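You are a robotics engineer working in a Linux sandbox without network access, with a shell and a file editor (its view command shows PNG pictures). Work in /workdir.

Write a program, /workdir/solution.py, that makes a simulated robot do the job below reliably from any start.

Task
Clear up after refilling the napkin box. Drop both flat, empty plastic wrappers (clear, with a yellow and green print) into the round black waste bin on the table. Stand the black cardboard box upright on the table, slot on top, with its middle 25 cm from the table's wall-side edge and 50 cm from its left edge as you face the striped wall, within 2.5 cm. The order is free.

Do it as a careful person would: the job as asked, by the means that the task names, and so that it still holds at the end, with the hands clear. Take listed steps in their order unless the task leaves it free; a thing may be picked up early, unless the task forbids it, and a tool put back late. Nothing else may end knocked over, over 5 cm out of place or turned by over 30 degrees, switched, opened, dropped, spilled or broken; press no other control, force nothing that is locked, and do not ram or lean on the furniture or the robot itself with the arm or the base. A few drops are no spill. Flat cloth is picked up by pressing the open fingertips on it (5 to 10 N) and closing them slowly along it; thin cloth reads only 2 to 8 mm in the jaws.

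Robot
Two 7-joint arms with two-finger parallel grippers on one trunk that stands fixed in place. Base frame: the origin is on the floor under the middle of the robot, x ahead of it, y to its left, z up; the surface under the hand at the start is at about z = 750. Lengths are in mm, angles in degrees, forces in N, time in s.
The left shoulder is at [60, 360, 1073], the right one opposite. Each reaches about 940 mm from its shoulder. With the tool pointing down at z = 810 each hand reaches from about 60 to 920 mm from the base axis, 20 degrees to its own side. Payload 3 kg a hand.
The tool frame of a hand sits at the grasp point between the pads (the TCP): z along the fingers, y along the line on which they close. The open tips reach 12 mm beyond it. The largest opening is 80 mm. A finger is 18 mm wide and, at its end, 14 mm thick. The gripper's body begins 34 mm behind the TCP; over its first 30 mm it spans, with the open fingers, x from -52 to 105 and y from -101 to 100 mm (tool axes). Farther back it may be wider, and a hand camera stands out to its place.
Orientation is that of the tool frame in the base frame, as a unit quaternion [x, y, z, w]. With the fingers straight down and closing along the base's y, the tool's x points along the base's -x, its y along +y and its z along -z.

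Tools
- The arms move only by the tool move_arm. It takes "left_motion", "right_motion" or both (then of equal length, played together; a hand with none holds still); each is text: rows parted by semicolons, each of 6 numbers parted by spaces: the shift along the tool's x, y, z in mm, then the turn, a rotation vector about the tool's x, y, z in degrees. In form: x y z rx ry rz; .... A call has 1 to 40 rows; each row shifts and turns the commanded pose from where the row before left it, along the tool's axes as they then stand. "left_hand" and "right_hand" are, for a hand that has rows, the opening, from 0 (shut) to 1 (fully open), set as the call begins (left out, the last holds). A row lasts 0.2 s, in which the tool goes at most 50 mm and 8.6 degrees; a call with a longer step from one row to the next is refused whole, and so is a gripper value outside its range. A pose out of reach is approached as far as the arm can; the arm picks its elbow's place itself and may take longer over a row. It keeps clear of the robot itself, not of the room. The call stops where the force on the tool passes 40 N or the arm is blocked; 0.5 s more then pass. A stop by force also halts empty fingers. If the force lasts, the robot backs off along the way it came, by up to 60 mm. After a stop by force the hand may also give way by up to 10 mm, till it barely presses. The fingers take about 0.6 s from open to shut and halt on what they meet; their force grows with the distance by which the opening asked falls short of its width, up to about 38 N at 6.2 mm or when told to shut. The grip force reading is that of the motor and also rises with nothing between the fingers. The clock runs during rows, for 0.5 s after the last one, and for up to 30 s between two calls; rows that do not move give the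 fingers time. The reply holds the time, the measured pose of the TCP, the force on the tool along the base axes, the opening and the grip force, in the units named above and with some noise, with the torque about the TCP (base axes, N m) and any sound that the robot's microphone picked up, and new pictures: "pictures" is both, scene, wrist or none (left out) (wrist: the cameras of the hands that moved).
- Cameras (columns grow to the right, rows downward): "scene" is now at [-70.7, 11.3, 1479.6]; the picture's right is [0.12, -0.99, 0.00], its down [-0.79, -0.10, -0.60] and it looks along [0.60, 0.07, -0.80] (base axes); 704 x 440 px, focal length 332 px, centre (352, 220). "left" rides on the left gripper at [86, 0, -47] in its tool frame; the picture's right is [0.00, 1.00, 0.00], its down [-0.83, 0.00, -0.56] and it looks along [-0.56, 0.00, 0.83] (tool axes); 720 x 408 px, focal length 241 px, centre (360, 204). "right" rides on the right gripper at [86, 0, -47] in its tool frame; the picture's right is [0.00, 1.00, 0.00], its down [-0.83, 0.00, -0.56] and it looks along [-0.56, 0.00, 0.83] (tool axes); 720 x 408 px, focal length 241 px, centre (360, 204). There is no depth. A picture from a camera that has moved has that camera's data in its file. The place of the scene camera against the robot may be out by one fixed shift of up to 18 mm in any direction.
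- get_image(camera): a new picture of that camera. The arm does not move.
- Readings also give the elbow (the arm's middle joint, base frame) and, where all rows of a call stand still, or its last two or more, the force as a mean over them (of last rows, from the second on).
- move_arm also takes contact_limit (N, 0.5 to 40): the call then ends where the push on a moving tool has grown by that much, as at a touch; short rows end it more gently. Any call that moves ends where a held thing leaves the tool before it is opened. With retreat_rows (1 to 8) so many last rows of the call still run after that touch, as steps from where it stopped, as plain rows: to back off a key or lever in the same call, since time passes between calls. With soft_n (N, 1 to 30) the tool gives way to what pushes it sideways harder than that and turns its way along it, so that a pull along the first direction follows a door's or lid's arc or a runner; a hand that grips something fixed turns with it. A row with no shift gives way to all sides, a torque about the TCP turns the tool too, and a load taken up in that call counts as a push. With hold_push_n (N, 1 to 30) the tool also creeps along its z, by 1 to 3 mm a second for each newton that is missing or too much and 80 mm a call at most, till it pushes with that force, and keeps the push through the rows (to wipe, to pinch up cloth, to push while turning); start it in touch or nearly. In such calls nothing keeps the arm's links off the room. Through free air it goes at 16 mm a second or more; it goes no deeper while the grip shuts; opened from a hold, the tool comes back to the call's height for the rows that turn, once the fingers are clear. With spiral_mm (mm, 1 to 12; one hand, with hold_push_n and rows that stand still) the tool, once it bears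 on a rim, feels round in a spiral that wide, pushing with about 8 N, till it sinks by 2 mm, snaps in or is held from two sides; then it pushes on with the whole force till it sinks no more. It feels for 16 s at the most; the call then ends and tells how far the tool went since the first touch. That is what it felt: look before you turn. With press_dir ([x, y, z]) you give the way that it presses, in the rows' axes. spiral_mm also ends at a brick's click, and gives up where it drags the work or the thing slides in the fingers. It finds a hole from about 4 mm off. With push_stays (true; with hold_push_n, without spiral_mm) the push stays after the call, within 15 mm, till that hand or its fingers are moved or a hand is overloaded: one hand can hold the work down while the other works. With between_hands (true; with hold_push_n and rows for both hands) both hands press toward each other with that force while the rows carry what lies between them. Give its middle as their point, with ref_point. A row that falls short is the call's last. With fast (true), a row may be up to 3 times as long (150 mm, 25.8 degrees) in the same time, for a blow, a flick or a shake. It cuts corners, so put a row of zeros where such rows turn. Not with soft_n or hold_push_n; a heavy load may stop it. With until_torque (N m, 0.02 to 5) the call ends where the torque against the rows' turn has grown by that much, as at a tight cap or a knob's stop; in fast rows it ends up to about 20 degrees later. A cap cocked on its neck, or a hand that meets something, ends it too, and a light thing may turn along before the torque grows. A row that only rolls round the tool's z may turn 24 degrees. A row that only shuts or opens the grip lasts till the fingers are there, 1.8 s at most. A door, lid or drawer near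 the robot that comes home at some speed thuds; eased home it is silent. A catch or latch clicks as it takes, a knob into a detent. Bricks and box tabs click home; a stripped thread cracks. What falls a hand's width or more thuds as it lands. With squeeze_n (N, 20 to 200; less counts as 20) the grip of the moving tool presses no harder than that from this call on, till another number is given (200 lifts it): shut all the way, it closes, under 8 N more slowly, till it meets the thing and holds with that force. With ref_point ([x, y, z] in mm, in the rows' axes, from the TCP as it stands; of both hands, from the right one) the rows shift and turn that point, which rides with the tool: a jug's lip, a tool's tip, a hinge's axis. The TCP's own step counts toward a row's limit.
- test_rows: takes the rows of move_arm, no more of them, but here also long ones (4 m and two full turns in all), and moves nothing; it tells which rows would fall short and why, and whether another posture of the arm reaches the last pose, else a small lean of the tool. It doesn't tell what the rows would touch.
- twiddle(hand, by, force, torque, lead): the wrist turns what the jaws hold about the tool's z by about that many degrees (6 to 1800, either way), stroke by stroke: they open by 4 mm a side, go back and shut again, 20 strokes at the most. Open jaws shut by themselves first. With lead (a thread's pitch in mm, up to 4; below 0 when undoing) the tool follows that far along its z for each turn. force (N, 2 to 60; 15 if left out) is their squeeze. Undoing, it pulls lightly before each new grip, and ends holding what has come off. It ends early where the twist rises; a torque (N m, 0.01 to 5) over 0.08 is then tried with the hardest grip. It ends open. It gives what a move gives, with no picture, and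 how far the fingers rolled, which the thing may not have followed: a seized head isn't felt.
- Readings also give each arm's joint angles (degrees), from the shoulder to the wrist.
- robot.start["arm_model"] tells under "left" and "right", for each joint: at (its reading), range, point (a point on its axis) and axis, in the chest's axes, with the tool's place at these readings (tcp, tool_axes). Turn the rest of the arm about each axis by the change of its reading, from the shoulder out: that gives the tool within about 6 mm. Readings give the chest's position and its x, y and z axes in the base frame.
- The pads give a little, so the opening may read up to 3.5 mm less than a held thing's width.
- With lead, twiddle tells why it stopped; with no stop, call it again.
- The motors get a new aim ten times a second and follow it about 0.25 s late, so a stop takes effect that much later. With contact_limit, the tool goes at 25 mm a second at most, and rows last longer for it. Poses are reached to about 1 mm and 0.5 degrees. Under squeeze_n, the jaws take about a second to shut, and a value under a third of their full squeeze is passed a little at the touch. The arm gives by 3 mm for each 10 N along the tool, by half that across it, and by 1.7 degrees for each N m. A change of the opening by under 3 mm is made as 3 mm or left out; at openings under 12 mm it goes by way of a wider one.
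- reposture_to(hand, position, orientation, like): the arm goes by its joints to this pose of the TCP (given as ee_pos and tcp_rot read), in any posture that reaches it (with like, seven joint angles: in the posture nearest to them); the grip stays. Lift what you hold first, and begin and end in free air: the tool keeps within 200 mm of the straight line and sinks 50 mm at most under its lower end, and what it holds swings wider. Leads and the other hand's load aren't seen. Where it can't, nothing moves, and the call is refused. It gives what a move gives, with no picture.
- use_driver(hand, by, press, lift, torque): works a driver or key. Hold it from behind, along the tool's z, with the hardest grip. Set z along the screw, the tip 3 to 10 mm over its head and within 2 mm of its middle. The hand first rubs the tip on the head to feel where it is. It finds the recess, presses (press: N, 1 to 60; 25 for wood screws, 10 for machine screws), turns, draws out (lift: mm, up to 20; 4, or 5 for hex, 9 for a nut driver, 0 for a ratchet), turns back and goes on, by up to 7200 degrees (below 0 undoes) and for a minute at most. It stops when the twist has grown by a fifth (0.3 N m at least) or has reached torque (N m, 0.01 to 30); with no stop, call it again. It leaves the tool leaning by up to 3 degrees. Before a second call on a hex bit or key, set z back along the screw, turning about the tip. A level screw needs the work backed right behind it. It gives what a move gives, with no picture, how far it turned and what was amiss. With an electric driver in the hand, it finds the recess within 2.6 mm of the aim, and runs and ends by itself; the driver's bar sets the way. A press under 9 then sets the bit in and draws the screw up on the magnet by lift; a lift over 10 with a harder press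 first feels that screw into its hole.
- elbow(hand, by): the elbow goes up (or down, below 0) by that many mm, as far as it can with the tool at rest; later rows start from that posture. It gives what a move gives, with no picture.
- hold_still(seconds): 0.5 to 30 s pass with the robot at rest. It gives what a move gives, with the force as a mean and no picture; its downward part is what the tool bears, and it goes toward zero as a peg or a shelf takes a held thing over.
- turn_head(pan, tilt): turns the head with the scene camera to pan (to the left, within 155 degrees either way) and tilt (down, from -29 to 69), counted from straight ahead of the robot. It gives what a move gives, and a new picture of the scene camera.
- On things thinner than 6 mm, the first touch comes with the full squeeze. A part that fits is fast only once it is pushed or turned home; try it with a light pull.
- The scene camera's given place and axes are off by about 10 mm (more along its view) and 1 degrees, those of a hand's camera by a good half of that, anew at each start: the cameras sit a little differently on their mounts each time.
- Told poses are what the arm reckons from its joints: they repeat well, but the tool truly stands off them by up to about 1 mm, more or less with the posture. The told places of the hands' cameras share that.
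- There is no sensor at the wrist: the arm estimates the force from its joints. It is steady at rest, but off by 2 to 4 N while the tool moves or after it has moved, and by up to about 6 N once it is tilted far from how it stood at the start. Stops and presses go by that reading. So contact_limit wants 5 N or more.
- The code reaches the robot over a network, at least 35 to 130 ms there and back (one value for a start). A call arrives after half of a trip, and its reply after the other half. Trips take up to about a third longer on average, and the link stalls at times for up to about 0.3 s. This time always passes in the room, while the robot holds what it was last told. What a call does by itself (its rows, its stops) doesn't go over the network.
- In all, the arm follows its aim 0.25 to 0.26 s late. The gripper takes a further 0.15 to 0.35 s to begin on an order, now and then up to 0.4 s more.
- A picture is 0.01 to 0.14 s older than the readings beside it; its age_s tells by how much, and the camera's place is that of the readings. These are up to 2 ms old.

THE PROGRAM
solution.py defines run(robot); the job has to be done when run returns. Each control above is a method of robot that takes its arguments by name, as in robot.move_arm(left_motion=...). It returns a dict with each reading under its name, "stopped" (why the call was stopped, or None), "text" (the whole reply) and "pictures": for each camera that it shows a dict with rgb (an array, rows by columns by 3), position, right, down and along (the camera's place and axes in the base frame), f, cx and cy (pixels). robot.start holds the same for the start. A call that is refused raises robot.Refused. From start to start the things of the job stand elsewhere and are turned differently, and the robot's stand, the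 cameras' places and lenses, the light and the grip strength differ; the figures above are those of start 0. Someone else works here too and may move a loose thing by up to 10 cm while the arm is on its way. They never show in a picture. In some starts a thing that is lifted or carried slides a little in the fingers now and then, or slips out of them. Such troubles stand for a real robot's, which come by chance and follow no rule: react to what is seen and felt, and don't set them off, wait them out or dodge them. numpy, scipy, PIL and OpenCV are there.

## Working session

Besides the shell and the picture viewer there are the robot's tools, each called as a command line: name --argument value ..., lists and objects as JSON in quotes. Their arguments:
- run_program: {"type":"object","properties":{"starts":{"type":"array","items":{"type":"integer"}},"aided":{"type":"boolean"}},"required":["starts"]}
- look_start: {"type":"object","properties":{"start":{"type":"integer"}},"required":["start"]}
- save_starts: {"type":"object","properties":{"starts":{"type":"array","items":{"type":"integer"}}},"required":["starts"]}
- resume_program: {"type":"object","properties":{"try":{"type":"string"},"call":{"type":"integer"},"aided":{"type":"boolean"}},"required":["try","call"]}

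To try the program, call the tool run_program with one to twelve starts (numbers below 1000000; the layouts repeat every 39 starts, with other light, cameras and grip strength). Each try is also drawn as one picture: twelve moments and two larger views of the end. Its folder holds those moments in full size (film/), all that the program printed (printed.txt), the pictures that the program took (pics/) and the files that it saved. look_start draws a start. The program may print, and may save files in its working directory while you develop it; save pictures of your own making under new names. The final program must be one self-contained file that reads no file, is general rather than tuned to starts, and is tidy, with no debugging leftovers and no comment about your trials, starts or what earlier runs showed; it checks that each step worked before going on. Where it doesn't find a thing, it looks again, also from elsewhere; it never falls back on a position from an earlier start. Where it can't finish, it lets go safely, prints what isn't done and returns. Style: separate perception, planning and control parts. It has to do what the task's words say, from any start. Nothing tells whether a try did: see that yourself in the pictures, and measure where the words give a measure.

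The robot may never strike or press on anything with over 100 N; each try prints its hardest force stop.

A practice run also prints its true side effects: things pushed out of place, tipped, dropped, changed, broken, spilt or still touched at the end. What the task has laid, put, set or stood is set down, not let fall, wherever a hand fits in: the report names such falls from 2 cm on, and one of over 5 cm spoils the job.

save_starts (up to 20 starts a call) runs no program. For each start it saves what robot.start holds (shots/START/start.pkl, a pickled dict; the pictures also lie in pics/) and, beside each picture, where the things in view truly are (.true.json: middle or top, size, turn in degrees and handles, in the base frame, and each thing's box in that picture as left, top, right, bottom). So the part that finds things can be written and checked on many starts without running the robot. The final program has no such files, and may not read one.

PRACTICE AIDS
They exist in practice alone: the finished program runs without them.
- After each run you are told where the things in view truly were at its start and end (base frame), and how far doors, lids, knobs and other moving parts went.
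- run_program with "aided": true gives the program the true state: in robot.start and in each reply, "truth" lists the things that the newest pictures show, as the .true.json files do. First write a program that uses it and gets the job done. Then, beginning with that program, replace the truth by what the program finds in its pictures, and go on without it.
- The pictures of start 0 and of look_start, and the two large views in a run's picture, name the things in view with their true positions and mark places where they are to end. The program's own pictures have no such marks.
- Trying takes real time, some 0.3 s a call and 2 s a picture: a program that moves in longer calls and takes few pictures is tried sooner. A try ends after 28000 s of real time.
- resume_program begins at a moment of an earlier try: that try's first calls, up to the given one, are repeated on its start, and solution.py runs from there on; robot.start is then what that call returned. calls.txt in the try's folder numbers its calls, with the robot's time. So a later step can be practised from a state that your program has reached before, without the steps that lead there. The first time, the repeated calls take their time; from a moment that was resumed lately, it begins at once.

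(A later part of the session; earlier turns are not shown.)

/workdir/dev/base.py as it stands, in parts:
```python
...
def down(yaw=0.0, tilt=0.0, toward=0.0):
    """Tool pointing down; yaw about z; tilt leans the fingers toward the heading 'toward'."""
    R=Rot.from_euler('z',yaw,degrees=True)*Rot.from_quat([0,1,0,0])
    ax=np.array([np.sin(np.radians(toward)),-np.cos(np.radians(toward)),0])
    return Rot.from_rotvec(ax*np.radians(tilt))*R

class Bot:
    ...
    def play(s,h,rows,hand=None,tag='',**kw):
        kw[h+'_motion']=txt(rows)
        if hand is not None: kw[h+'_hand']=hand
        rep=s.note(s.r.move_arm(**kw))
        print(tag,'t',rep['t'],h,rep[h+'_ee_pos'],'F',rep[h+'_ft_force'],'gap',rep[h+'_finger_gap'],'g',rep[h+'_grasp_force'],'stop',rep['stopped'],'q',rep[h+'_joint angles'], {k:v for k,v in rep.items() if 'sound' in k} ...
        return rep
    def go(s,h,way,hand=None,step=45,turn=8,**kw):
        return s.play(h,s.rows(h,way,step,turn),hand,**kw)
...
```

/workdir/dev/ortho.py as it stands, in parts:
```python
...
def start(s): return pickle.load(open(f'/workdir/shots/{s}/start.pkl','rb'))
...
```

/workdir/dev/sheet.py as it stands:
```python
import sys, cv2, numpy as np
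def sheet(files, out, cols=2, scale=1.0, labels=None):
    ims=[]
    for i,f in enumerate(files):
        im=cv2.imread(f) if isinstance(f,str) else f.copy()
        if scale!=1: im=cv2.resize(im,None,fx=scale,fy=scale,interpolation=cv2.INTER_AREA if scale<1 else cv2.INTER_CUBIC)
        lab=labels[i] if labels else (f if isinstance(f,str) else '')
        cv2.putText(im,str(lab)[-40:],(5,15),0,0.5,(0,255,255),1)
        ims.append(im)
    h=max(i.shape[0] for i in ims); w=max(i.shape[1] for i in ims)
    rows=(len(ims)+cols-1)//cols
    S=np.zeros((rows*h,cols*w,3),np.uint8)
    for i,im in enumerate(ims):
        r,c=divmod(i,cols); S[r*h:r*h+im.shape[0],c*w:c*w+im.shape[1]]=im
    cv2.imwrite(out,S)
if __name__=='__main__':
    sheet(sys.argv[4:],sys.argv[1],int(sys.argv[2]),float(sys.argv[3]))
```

```bash
cd /workdir/runs/003_start0; ls . pics film; cut -c1-330 printed.txt | grep -v -E '^(right_|chest|head|left_elbow|left_tcp)' | head -80
```

```text
.:
calls.txt
film
film.png
pics
printed.txt
solution.py

film:
00_0s.png
01_12s.png
02_21s.png
03_26s.png
04_32s.png
05_40s.png
06_52s.png
07_56s.png
08_60s.png
09_66s.png
10_74s.png
11_79s.png

pics:
000_left.json
000_left.png
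000_right.json
000_right.png
000_scene.json
000_scene.png
002_left.json
002_left.png
002_scene.json
002_scene.png
003_left.json
003_left.png
007_left.json
007_left.png
008_left.json
008_left.png
008_scene.json
008_scene.png
010_left.json
010_left.png
010_scene.json
010_scene.png
011_left.json
011_left.png
011_scene.json
011_scene.png
012_left.json
012_left.png
012_scene.json
012_scene.png
013_left.json
013_left.png
013_scene.json
013_scene.png
014_left.json
014_left.png
014_scene.json
014_scene.png
015_left.json
015_left.png
019_left.json
019_left.png
020_left.json
020_left.png
020_scene.json
020_scene.png
022_left.json
022_left.png
022_scene.json
022_scene.png
023_left.json
023_left.png
023_scene.json
023_scene.png
024_left.json
024_left.png
024_scene.json
024_scene.png
025_left.json
025_left.png
025_scene.json
025_scene.png
026_left.json
026_left.png
026_scene.json
026_scene.png
027_left.json
027_left.png
027_scene.json
027_scene.png
028_left.json
028_left.png
028_scene.json
028_scene.png
029_left.json
029_left.png
029_scene.json
029_scene.png
030_left.json
030_left.png
030_scene.json
030_scene.png
031_left.json
031_left.png
031_scene.json
031_scene.png
032_left.json
032_left.png
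032_scene.json
032_scene.png
034_left.json
034_left.png
034_scene.json
034_scene.png
['spare 12-napkin pack wrapper', 'waste bin', '36-napkin pack wrapper', 'slotted cardboard box', 'table']
park t 3.3 right [450.5, -598.6, 1300.9] F [-0.8, -1.8, -1.1] gap 80.1 g 0.0 stop None q [-7.3, -17.2, -19.4, 102.1, -5.7, 94.2, -26.3] {}
above t 6.3 left [360.3, 428.5, 950.2] F [1.7, -0.3, 0.2] gap 80.1 g 0.0 stop None q [-0.5, -33.2, -15.0, 169.6, -11.8, 43.6, -4.4] {}
near t 7.8 left [362.0, 429.5, 800.3] F [0.9, -0.5, 1.5] gap 80.1 g 0.1 stop None q [5.3, 4.4, -14.4, 170.4, 13.3, 5.5, -22.4] {}
touch t 10.4 left [361.9, 428.6, 763.3] F [1.2, 0.9, 2.4] gap 80.1 g 0.1 stop stopped in row 10 (left hand): the force on the tool changed by as much as was asked; the commanded pose now lies on the row's line, as far along as the tool got q [-10.6, 14.8, 4.4, 167.4, 24.9, -2.4, -31.3] {}
t: 10.4
left_ee_pos: [361.9, 428.6, 763.3]
left_ft_force: [1.2, 0.9, 2.4]
left_wrist_torque: [-0.01, 0.04, -0.03]
left_finger_gap: 80.1
left_grasp_force: 0.1
left_joint angles: [-10.6, 14.8, 4.4, 167.4, 24.9, -2.4, -31.3]
left joints allow a turn about the tool's z of: [250.0, -190.0]
stopped in row 10 (left hand): the force on the tool changed by as much as was asked; the commanded pose now lies on the row's line, as far along as the tool got
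press t 11.9 left [362.6, 428.9, 763.3] F [1.1, 1.1, 1.5] gap 80.1 g 0.0 stop stopped in row 3 (left hand): the force on the tool passed its limit at 40 N (the readings are from after the stop); the commanded pose is now the measured one q [-10.5, 14.9, 4.2, 167.3, 24.8, -2.3, -31.3] {}
pinch t 13.8 left [363.1, 429.0, 763.4] F [2.5, 0.2, 2.0] gap 24.8 g 0.4 stop stopped in row 1 (left hand): the force on the tool passed its limit at 63 N (the readings are from after the stop); the commanded pose is now the measured one q [-11.8, 15.0, 5.4, 167.4, 24.8, -2.8, -31.4] {}
t: 13.8
left_ee_pos: [363.1, 429.0, 763.4]
left_ft_force: [2.5, 0.2, 2.0]
left_wrist_torque: [0.01, 0.2, -0.2]
left_finger_gap: 24.8
left_grasp_force: 0.4
left_joint angles: [-11.8, 15.0, 5.4, 167.4, 24.8, -2.8, -31.4]
left joints allow a turn about the tool's z of: [250.0, -190.0]
stops so far: 2, the hardest at 63 N
stopped in row 1 (left hand): the force on the tool passed its limit at 63 N (the readings are from after the stop); the commanded pose is now the measured one
lift t 15.8 left [361.1, 428.9, 899.9] F [1.3, 0.0, -0.9] gap 1.9 g 38.3 stop None q [5.1, -23.6, -22.9, 171.5, -17.2, 31.8, -1.3] {}
{'name': 'spare 12-napkin pack wrapper', 'centre': [360.0, 428.0, 888.0], 'corners': [[415.0, 355.0, 872.0], [426.0, 500.0, 880.0], [290.0, 489.0, 919.0], [306.0, 355.0, 864.0]], 'top_z': 922.0}
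{'stopped': None, 'text': 'every row is in reach', 'every row is in reach': '', 'truth': [{'name': 'spare 12-napkin pack wrapper', 'centre': [360.0, 428.0, 888.0], 'corners': [[415.0, 355.0, 871.0], [426.0, 500.0, 879.0], [290.0, 490.0, 919.0], [305.0, 355.0, 864.0]], 'top_z': 922.0}, {'name': 'waste bin', 'centre': [491.0, -196
over t 20.9 left [493.1, -197.2, 1196.4] F [0.3, 0.3, -0.5] gap 1.9 g 37.7 stop None q [37.5, 35.6, 26.8, 51.6, -15.7, 96.0, 58.4] {}
{'name': 'spare 12-napkin pack wrapper', 'centre': [492.0, -196.0, 1179.0], 'corners': [[550.0, -253.0, 1135.0], [562.0, -129.0, 1174.0], [421.0, -139.0, 1215.0], [435.0, -258.0, 1141.0]], 'top_z': 1215.0}
lower t 23.5 left [490.5, -196.6, 1039.8] F [1.1, 0.3, 0.0] gap 1.9 g 38.6 stop None q [32.4, 32.2, 26.2, 80.8, -14.0, 70.6, 59.5] {}
{'name': 'spare 12-napkin pack wrapper', 'centre': [489.0, -195.0, 1021.0], 'corners': [[545.0, -251.0, 974.0], [560.0, -130.0, 1014.0], [418.0, -136.0, 1055.0], [428.0, -251.0, 981.0]], 'top_z': 1057.0}
drop t 25.9 left [490.2, -196.9, 1040.0] F [1.4, 0.7, -0.5] gap 79.6 g 0.1 stop None q [32.5, 32.1, 26.1, 80.9, -14.1, 70.4, 59.7] {}
t: 25.9
left_ee_pos: [490.2, -196.9, 1040.0]
left_ft_force: [1.4, 0.7, -0.5]
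left_mean force: [1.35, 0.69, -0.53]
left_wrist_torque: [0.02, 0.13, -0.18]
left_finger_gap: 79.6
left_grasp_force: 0.1
left_joint angles: [32.5, 32.1, 26.1, 80.9, -14.1, 70.4, 59.7]
left joints allow a turn about the tool's z of: [290.0, -60.0]
stops so far: 2, the hardest at 63 N
{'name': 'spare 12-napkin pack wrapper', 'centre': [490.0, -214.0, 783.0], 'corners': [[568.0, -260.0, 831.0], [551.0, -138.0, 758.0], [422.0, -150.0, 755.0], [419.0, -265.0, 833.0]], 'top_z': 833.0}
up t 27.3 left [491.4, -195.5, 1200.2] F [2.0, 0.6, 0.6] gap 79.6 g 0.0 stop None q [37.5, 34.2, 25.6, 53.1, -13.8, 95.2, 57.6] {}
{'name': 'spare 12-napkin pack wrapper', 'centre': [490.0, -214.0, 783.0], 'corners': [[568.0, -260.0, 831.0], [551.0, -138.0, 758.0], [422.0, -150.0, 755.0], [419.0, -265.0, 833.0]], 'top_z': 833.0}
above t 31.9 left [587.7, 441.2, 950.6] F [0.9, -1.6, -0.1] gap 79.6 g 0.1 stop None q [-4.5, 6.9, -4.3, 129.2, 0.7, 43.7, -8.9] {}
near t 33.3 left [591.2, 439.3, 801.1] F [0.5, -0.5, 1.1] gap 79.6 g 0.1 stop None q [-5.2, 26.0, -3.0, 129.0, 3.0, 25.0, -10.7] {}
touch t 35.9 left [591.7, 439.9, 763.6] F [-0.1, -0.3, 1.6] gap 79.6 g 0.1 stop stopped in row 10 (left hand): the force on the tool changed by as much as was asked; the commanded pose now lies on the row's line, as far along as the tool got q [-5.6, 31.5, -2.5, 127.6, 3.5, 21.0, -11.1] {}
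t: 35.9
left_ee_pos: [591.7, 439.9, 763.6]
left_ft_force: [-0.1, -0.3, 1.6]
left_wrist_torque: [0.07, 0.0, -0.02]
left_finger_gap: 79.6
left_grasp_force: 0.1
left_joint angles: [-5.6, 31.5, -2.5, 127.6, 3.5, 21.0, -11.1]
left joints allow a turn about the tool's z of: [240.0, -170.0]
stops so far: 2, the hardest at 63 N
stopped in row 10 (left hand): the force on the tool changed by as much as was asked; the commanded pose now lies on the row's line, as far along as the tool got
press t 37.0 left [592.0, 439.9, 763.4] F [-1.9, -0.4, 8.6] gap 79.6 g 0.1 stop None q [-5.7, 31.6, -2.4, 127.5, 3.5, 20.9, -11.1] {}
pinch t 38.8 left [591.5, 438.6, 763.6] F [0.3, -1.0, 5.0] gap 49.6 g 12.5 stop stopped in row 1 (left hand): the force on the tool passed its limit at 68 N (the readings are from after the stop); the commanded pose is now the measured one q [-5.8, 31.4, -2.2, 127.6, 3.7, 21.1, -11.3] {}
t: 38.8
left_ee_pos: [591.5, 438.6, 763.6]
left_ft_force: [0.3, -1.0, 5.0]
left_wrist_torque: [-0.12, -0.01, -0.04]
left_finger_gap: 49.6
left_grasp_force: 12.5
left_joint angles: [-5.8, 31.4, -2.2, 127.6, 3.7, 21.1, -11.3]
left joints allow a turn about the tool's z of: [240.0, -170.0]
stops so far: 3, the hardest at 68 N
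stopped in row 1 (left hand): the force on the tool passed its limit at 68 N (the readings are from after the stop); the commanded pose is now the measured one
lift t 39.6 left [592.1, 440.1, 792.5] F [1.1, -1.2, 0.0] gap 25.8 g 0.2 stop stopped in row 2 (left hand): the held thing left the tool; the commanded pose is now the measured one q [-5.3, 27.2, -2.9, 128.8, 3.0, 23.7, -10.8] {}
{'name': '36-napkin pack wrapper', 'centre': [592.0, 435.0, 762.0], 'corners': [[678.0, 511.0, 760.0], [513.0, 515.0, 767.0], [511.0, 360.0, 774.0], [675.0, 354.0, 766.0]], 'top_z': 782.0}
{'stopped': None, 'text': 'every row is in reach', 'every row is in reach': '', 'truth': [{'name': 'waste bin', 'centre': [491.0, -196.0, 883.0], 'size': [248.0, 261.0, 267.0], 'yaw': 4.0, 'tilt': 0, 'foot_top_z': [750.0, 1017.0]}, {'name': '36-napkin pack wrapper', 'centre': [592.0, 435.0, 762.0], 'corners': [[678.0, 511.0, 760
over t 46.0 left [490.5, -195.1, 1200.9] F [0.5, -0.2, -0.4] gap 0.0 g 28.9 stop None q [37.4, 34.1, 25.8, 53.2, -14.0, 95.3, 57.9] {}
{'name': '36-napkin pack wrapper', 'centre': [593.0, 437.0, 759.0], 'corners': [[678.0, 356.0, 762.0], [680.0, 516.0, 760.0], [511.0, 517.0, 759.0], [509.0, 363.0, 775.0]], 'top_z': 782.0}
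lower t 49.2 left [491.4, -197.3, 1038.4] F [1.0, -0.5, 0.5] gap 0.0 g 29.8 stop None q [33.6, 32.0, 24.6, 80.9, -13.8, 70.1, 59.7] {}
{'name': '36-napkin pack wrapper', 'centre': [593.0, 437.0, 759.0], 'corners': [[678.0, 356.0, 762.0], [680.0, 516.0, 760.0], [511.0, 517.0, 759.0], [509.0, 363.0, 775.0]], 'top_z': 782.0}
drop t 51.6 left [491.4, -197.3, 1038.7] F [1.0, -0.5, 0.4] gap 80.1 g 0.1 stop None q [33.6, 32.0, 24.6, 80.9, -13.8, 70.1, 59.7] {}
```

View /workdir/runs/003_start0/film.png

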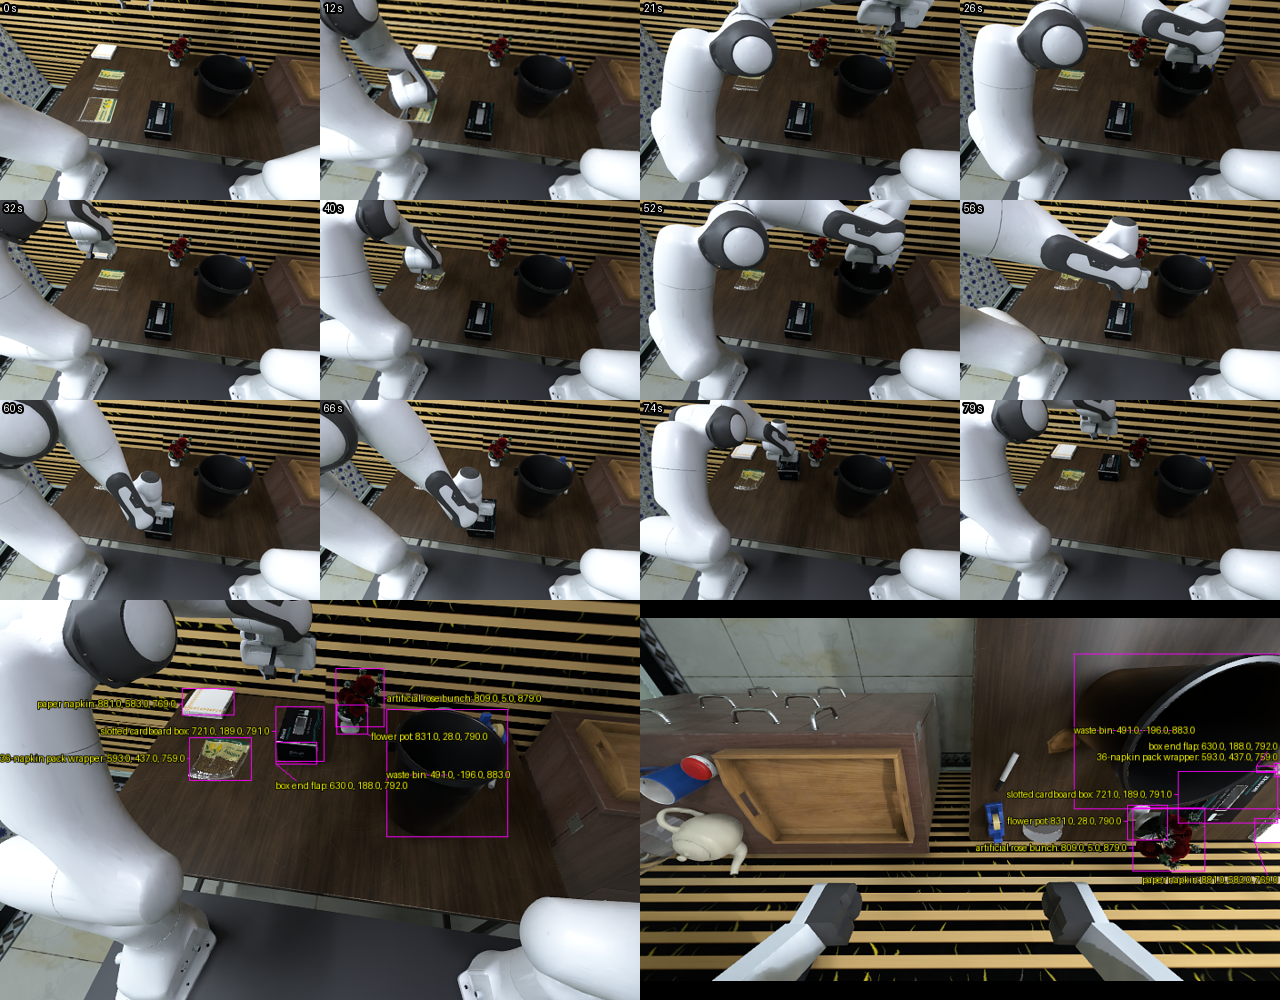

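```bash
cd /workdir/runs/003_start0; python3 ../../dev/sheet.py ../../view/a.png 3 0.85 pics/{002,003,007,008,010,011,012,013,014,015,019,020}_left.png;  python3 ../../dev/sheet.py ../../view/b.png 3 0.85 pics/{026,027,028,029,030,031,032,034}_left.png pics/010_scene.png; cat calls.txt | cut -c1-150 | head -12
```

```text
1 3.3 s move_arm
2 6.3 s move_arm
3 7.8 s move_arm
4 10.4 s move_arm
5 11.9 s move_arm
6 13.8 s move_arm
7 15.8 s move_arm
8 15.9 s test_rows
9 20.9 s move_arm
10 23.5 s move_arm
11 25.9 s move_arm
12 27.3 s move_arm
```

View /workdir/view/a.png

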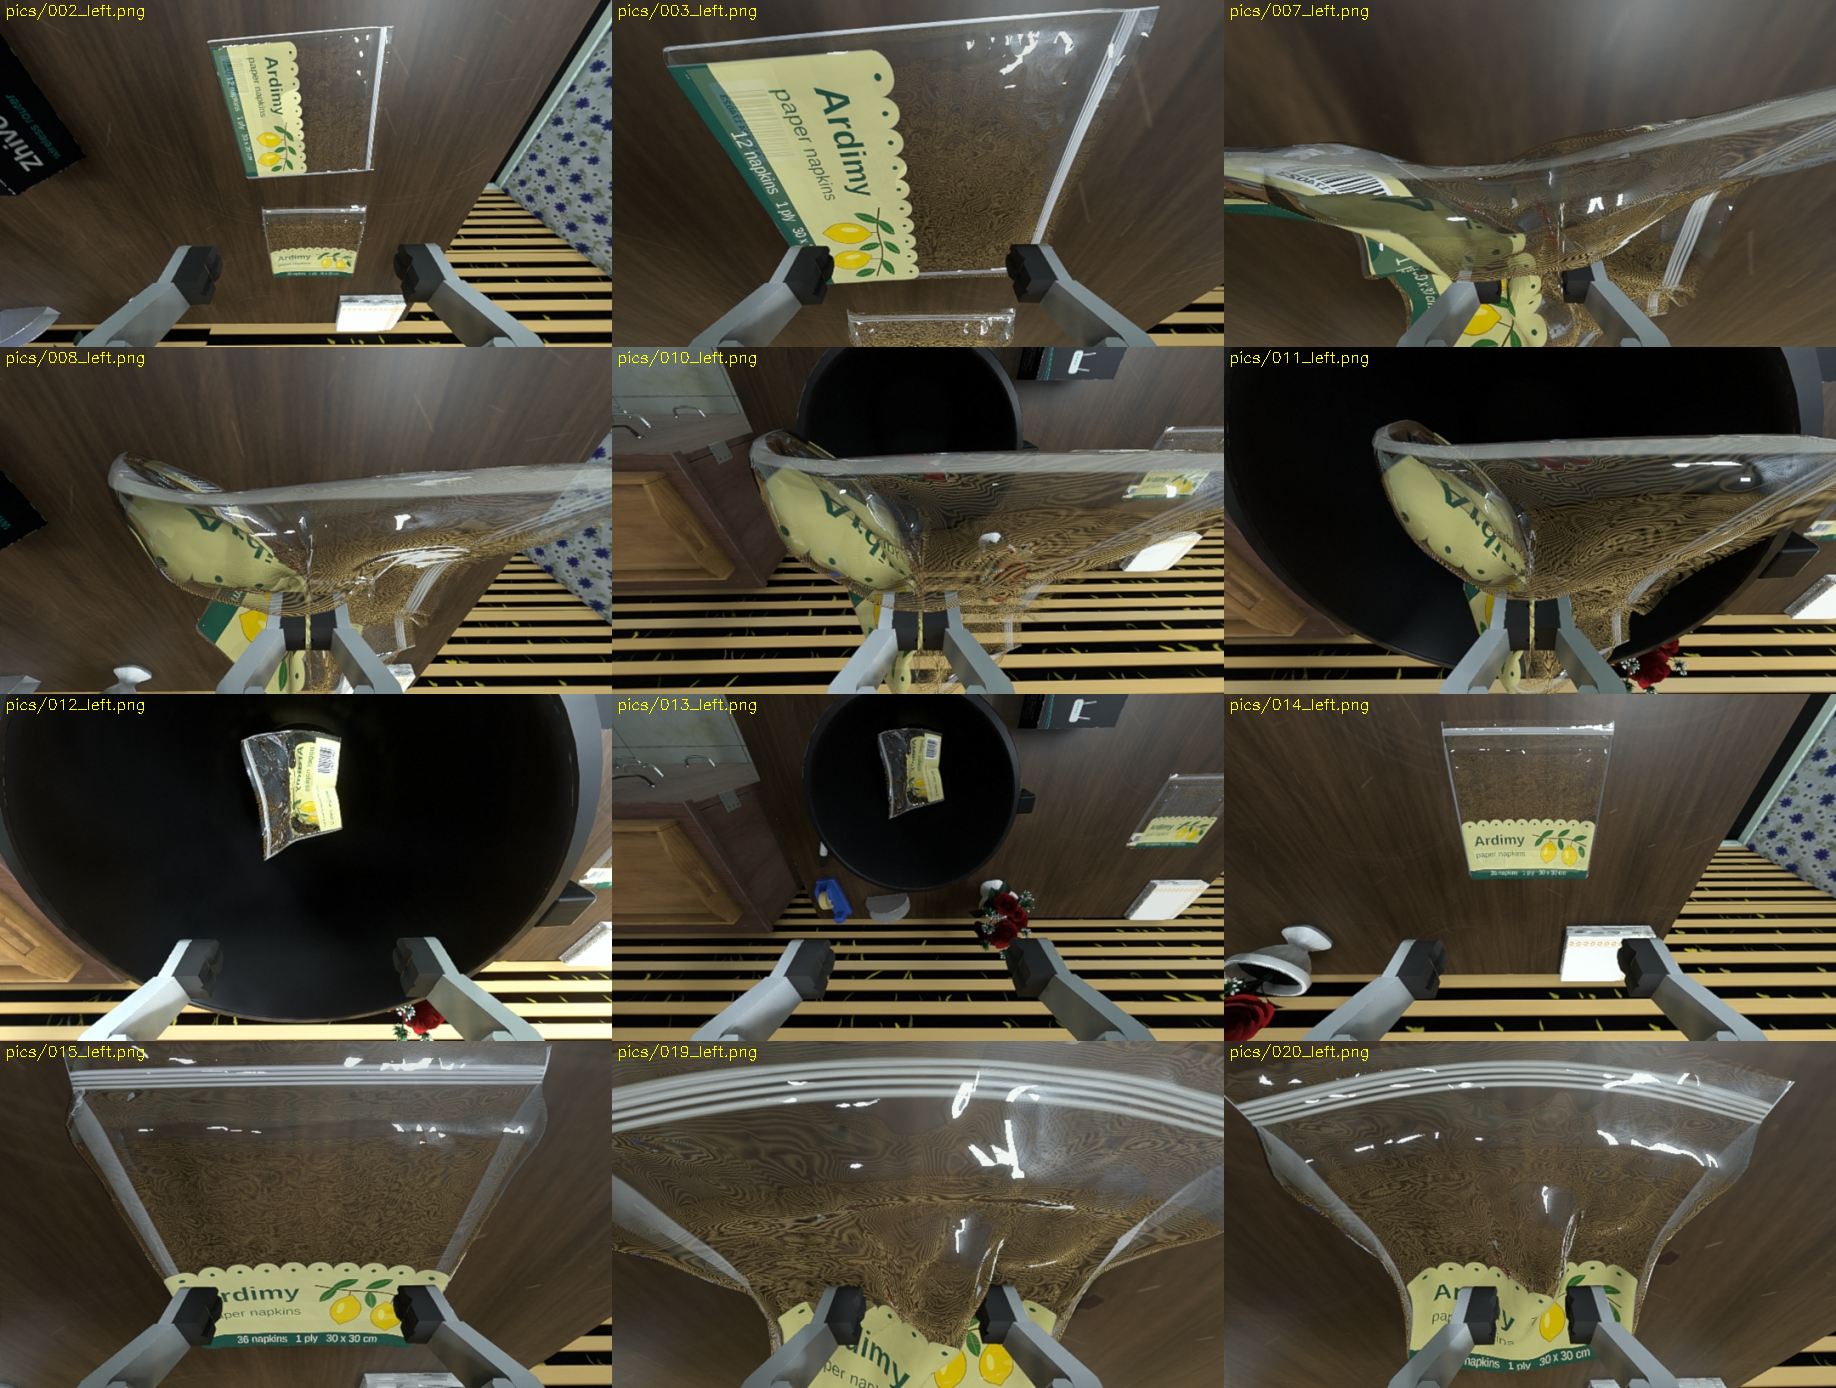

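View /workdir/view/b.png

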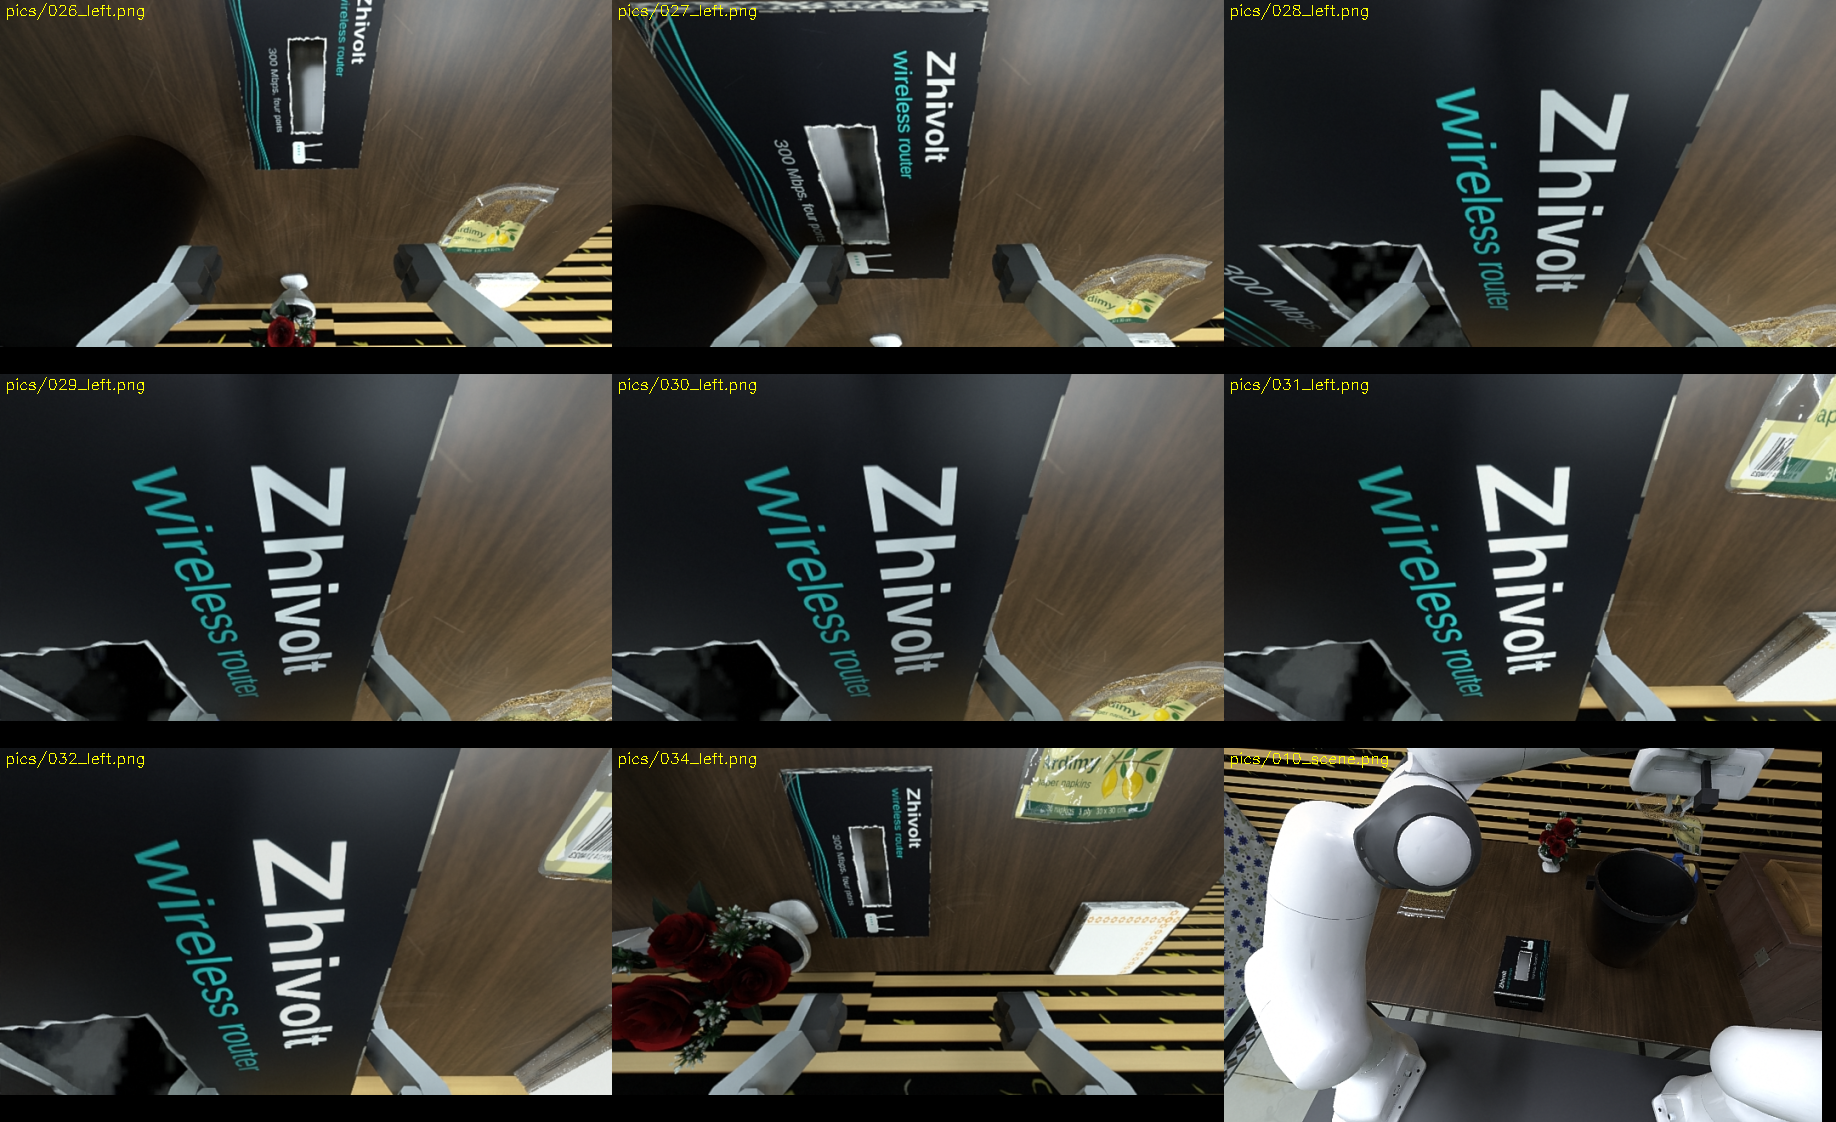

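```bash
cd /workdir; cat dev/base.py > solution.py; python3 - >> solution.py <<'E'
import pickle
m={}
V={1:('up0','up1'),2:('up1','up0'),3:('up2','up3'),4:('up3','up2'),5:('step','hold3'),6:('hold3','step')}
for s,v in V.items():
    m[pickle.load(open(f'shots/{s}/start.pkl','rb'))['left_ee_pos'][0]]=v
print('VAR=',m)
E
cat >> solution.py <<'E'

def run(robot):
    b=Bot(robot); T=b.truth
    var=VAR[robot.start['left_ee_pos'][0]]
    for name,v in zip(['spare 12-napkin pack wrapper','36-napkin pack wrapper'],var):
        print('=====',name,v)
        c=np.array(T[name]['centre'])
        b.go('left',[((c[0],c[1],950),down()),((c[0],c[1],785),down())],hand=1,tag='above')
        rep=b.go('left',[((c[0],c[1],755),down())],step=2,contact_limit=5,tag='touch')
        if v.startswith('up'):
            b.play('left',[np.array([0,0,-float(v[2:]),0,0,0]),Z,Z],tag='up')
            b.play('left',[Z]*4,hand=0,squeeze_n=30,tag='pinch')
        elif v=='hold3':
            b.play('left',[Z]*6,hand=0,squeeze_n=30,hold_push_n=3,tag='pinch')
        else:
            for o in np.arange(0.88,-0.01,-0.11):
                b.play('left',[Z],hand=max(0,o),hold_push_n=5,tag='step')
        b.go('left',[((c[0],c[1],860),down())],step=20,tag='lift',pictures='wrist')
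        print('RESULT',v,T[name])
        b.go('left',[((c[0],c[1],800),down())],step=20,tag='back')
        b.play('left',[Z]*2,hand=1)
        b.go('left',[((c[0],c[1],950),down())],tag='away')
E
```

```text
(no output)
```

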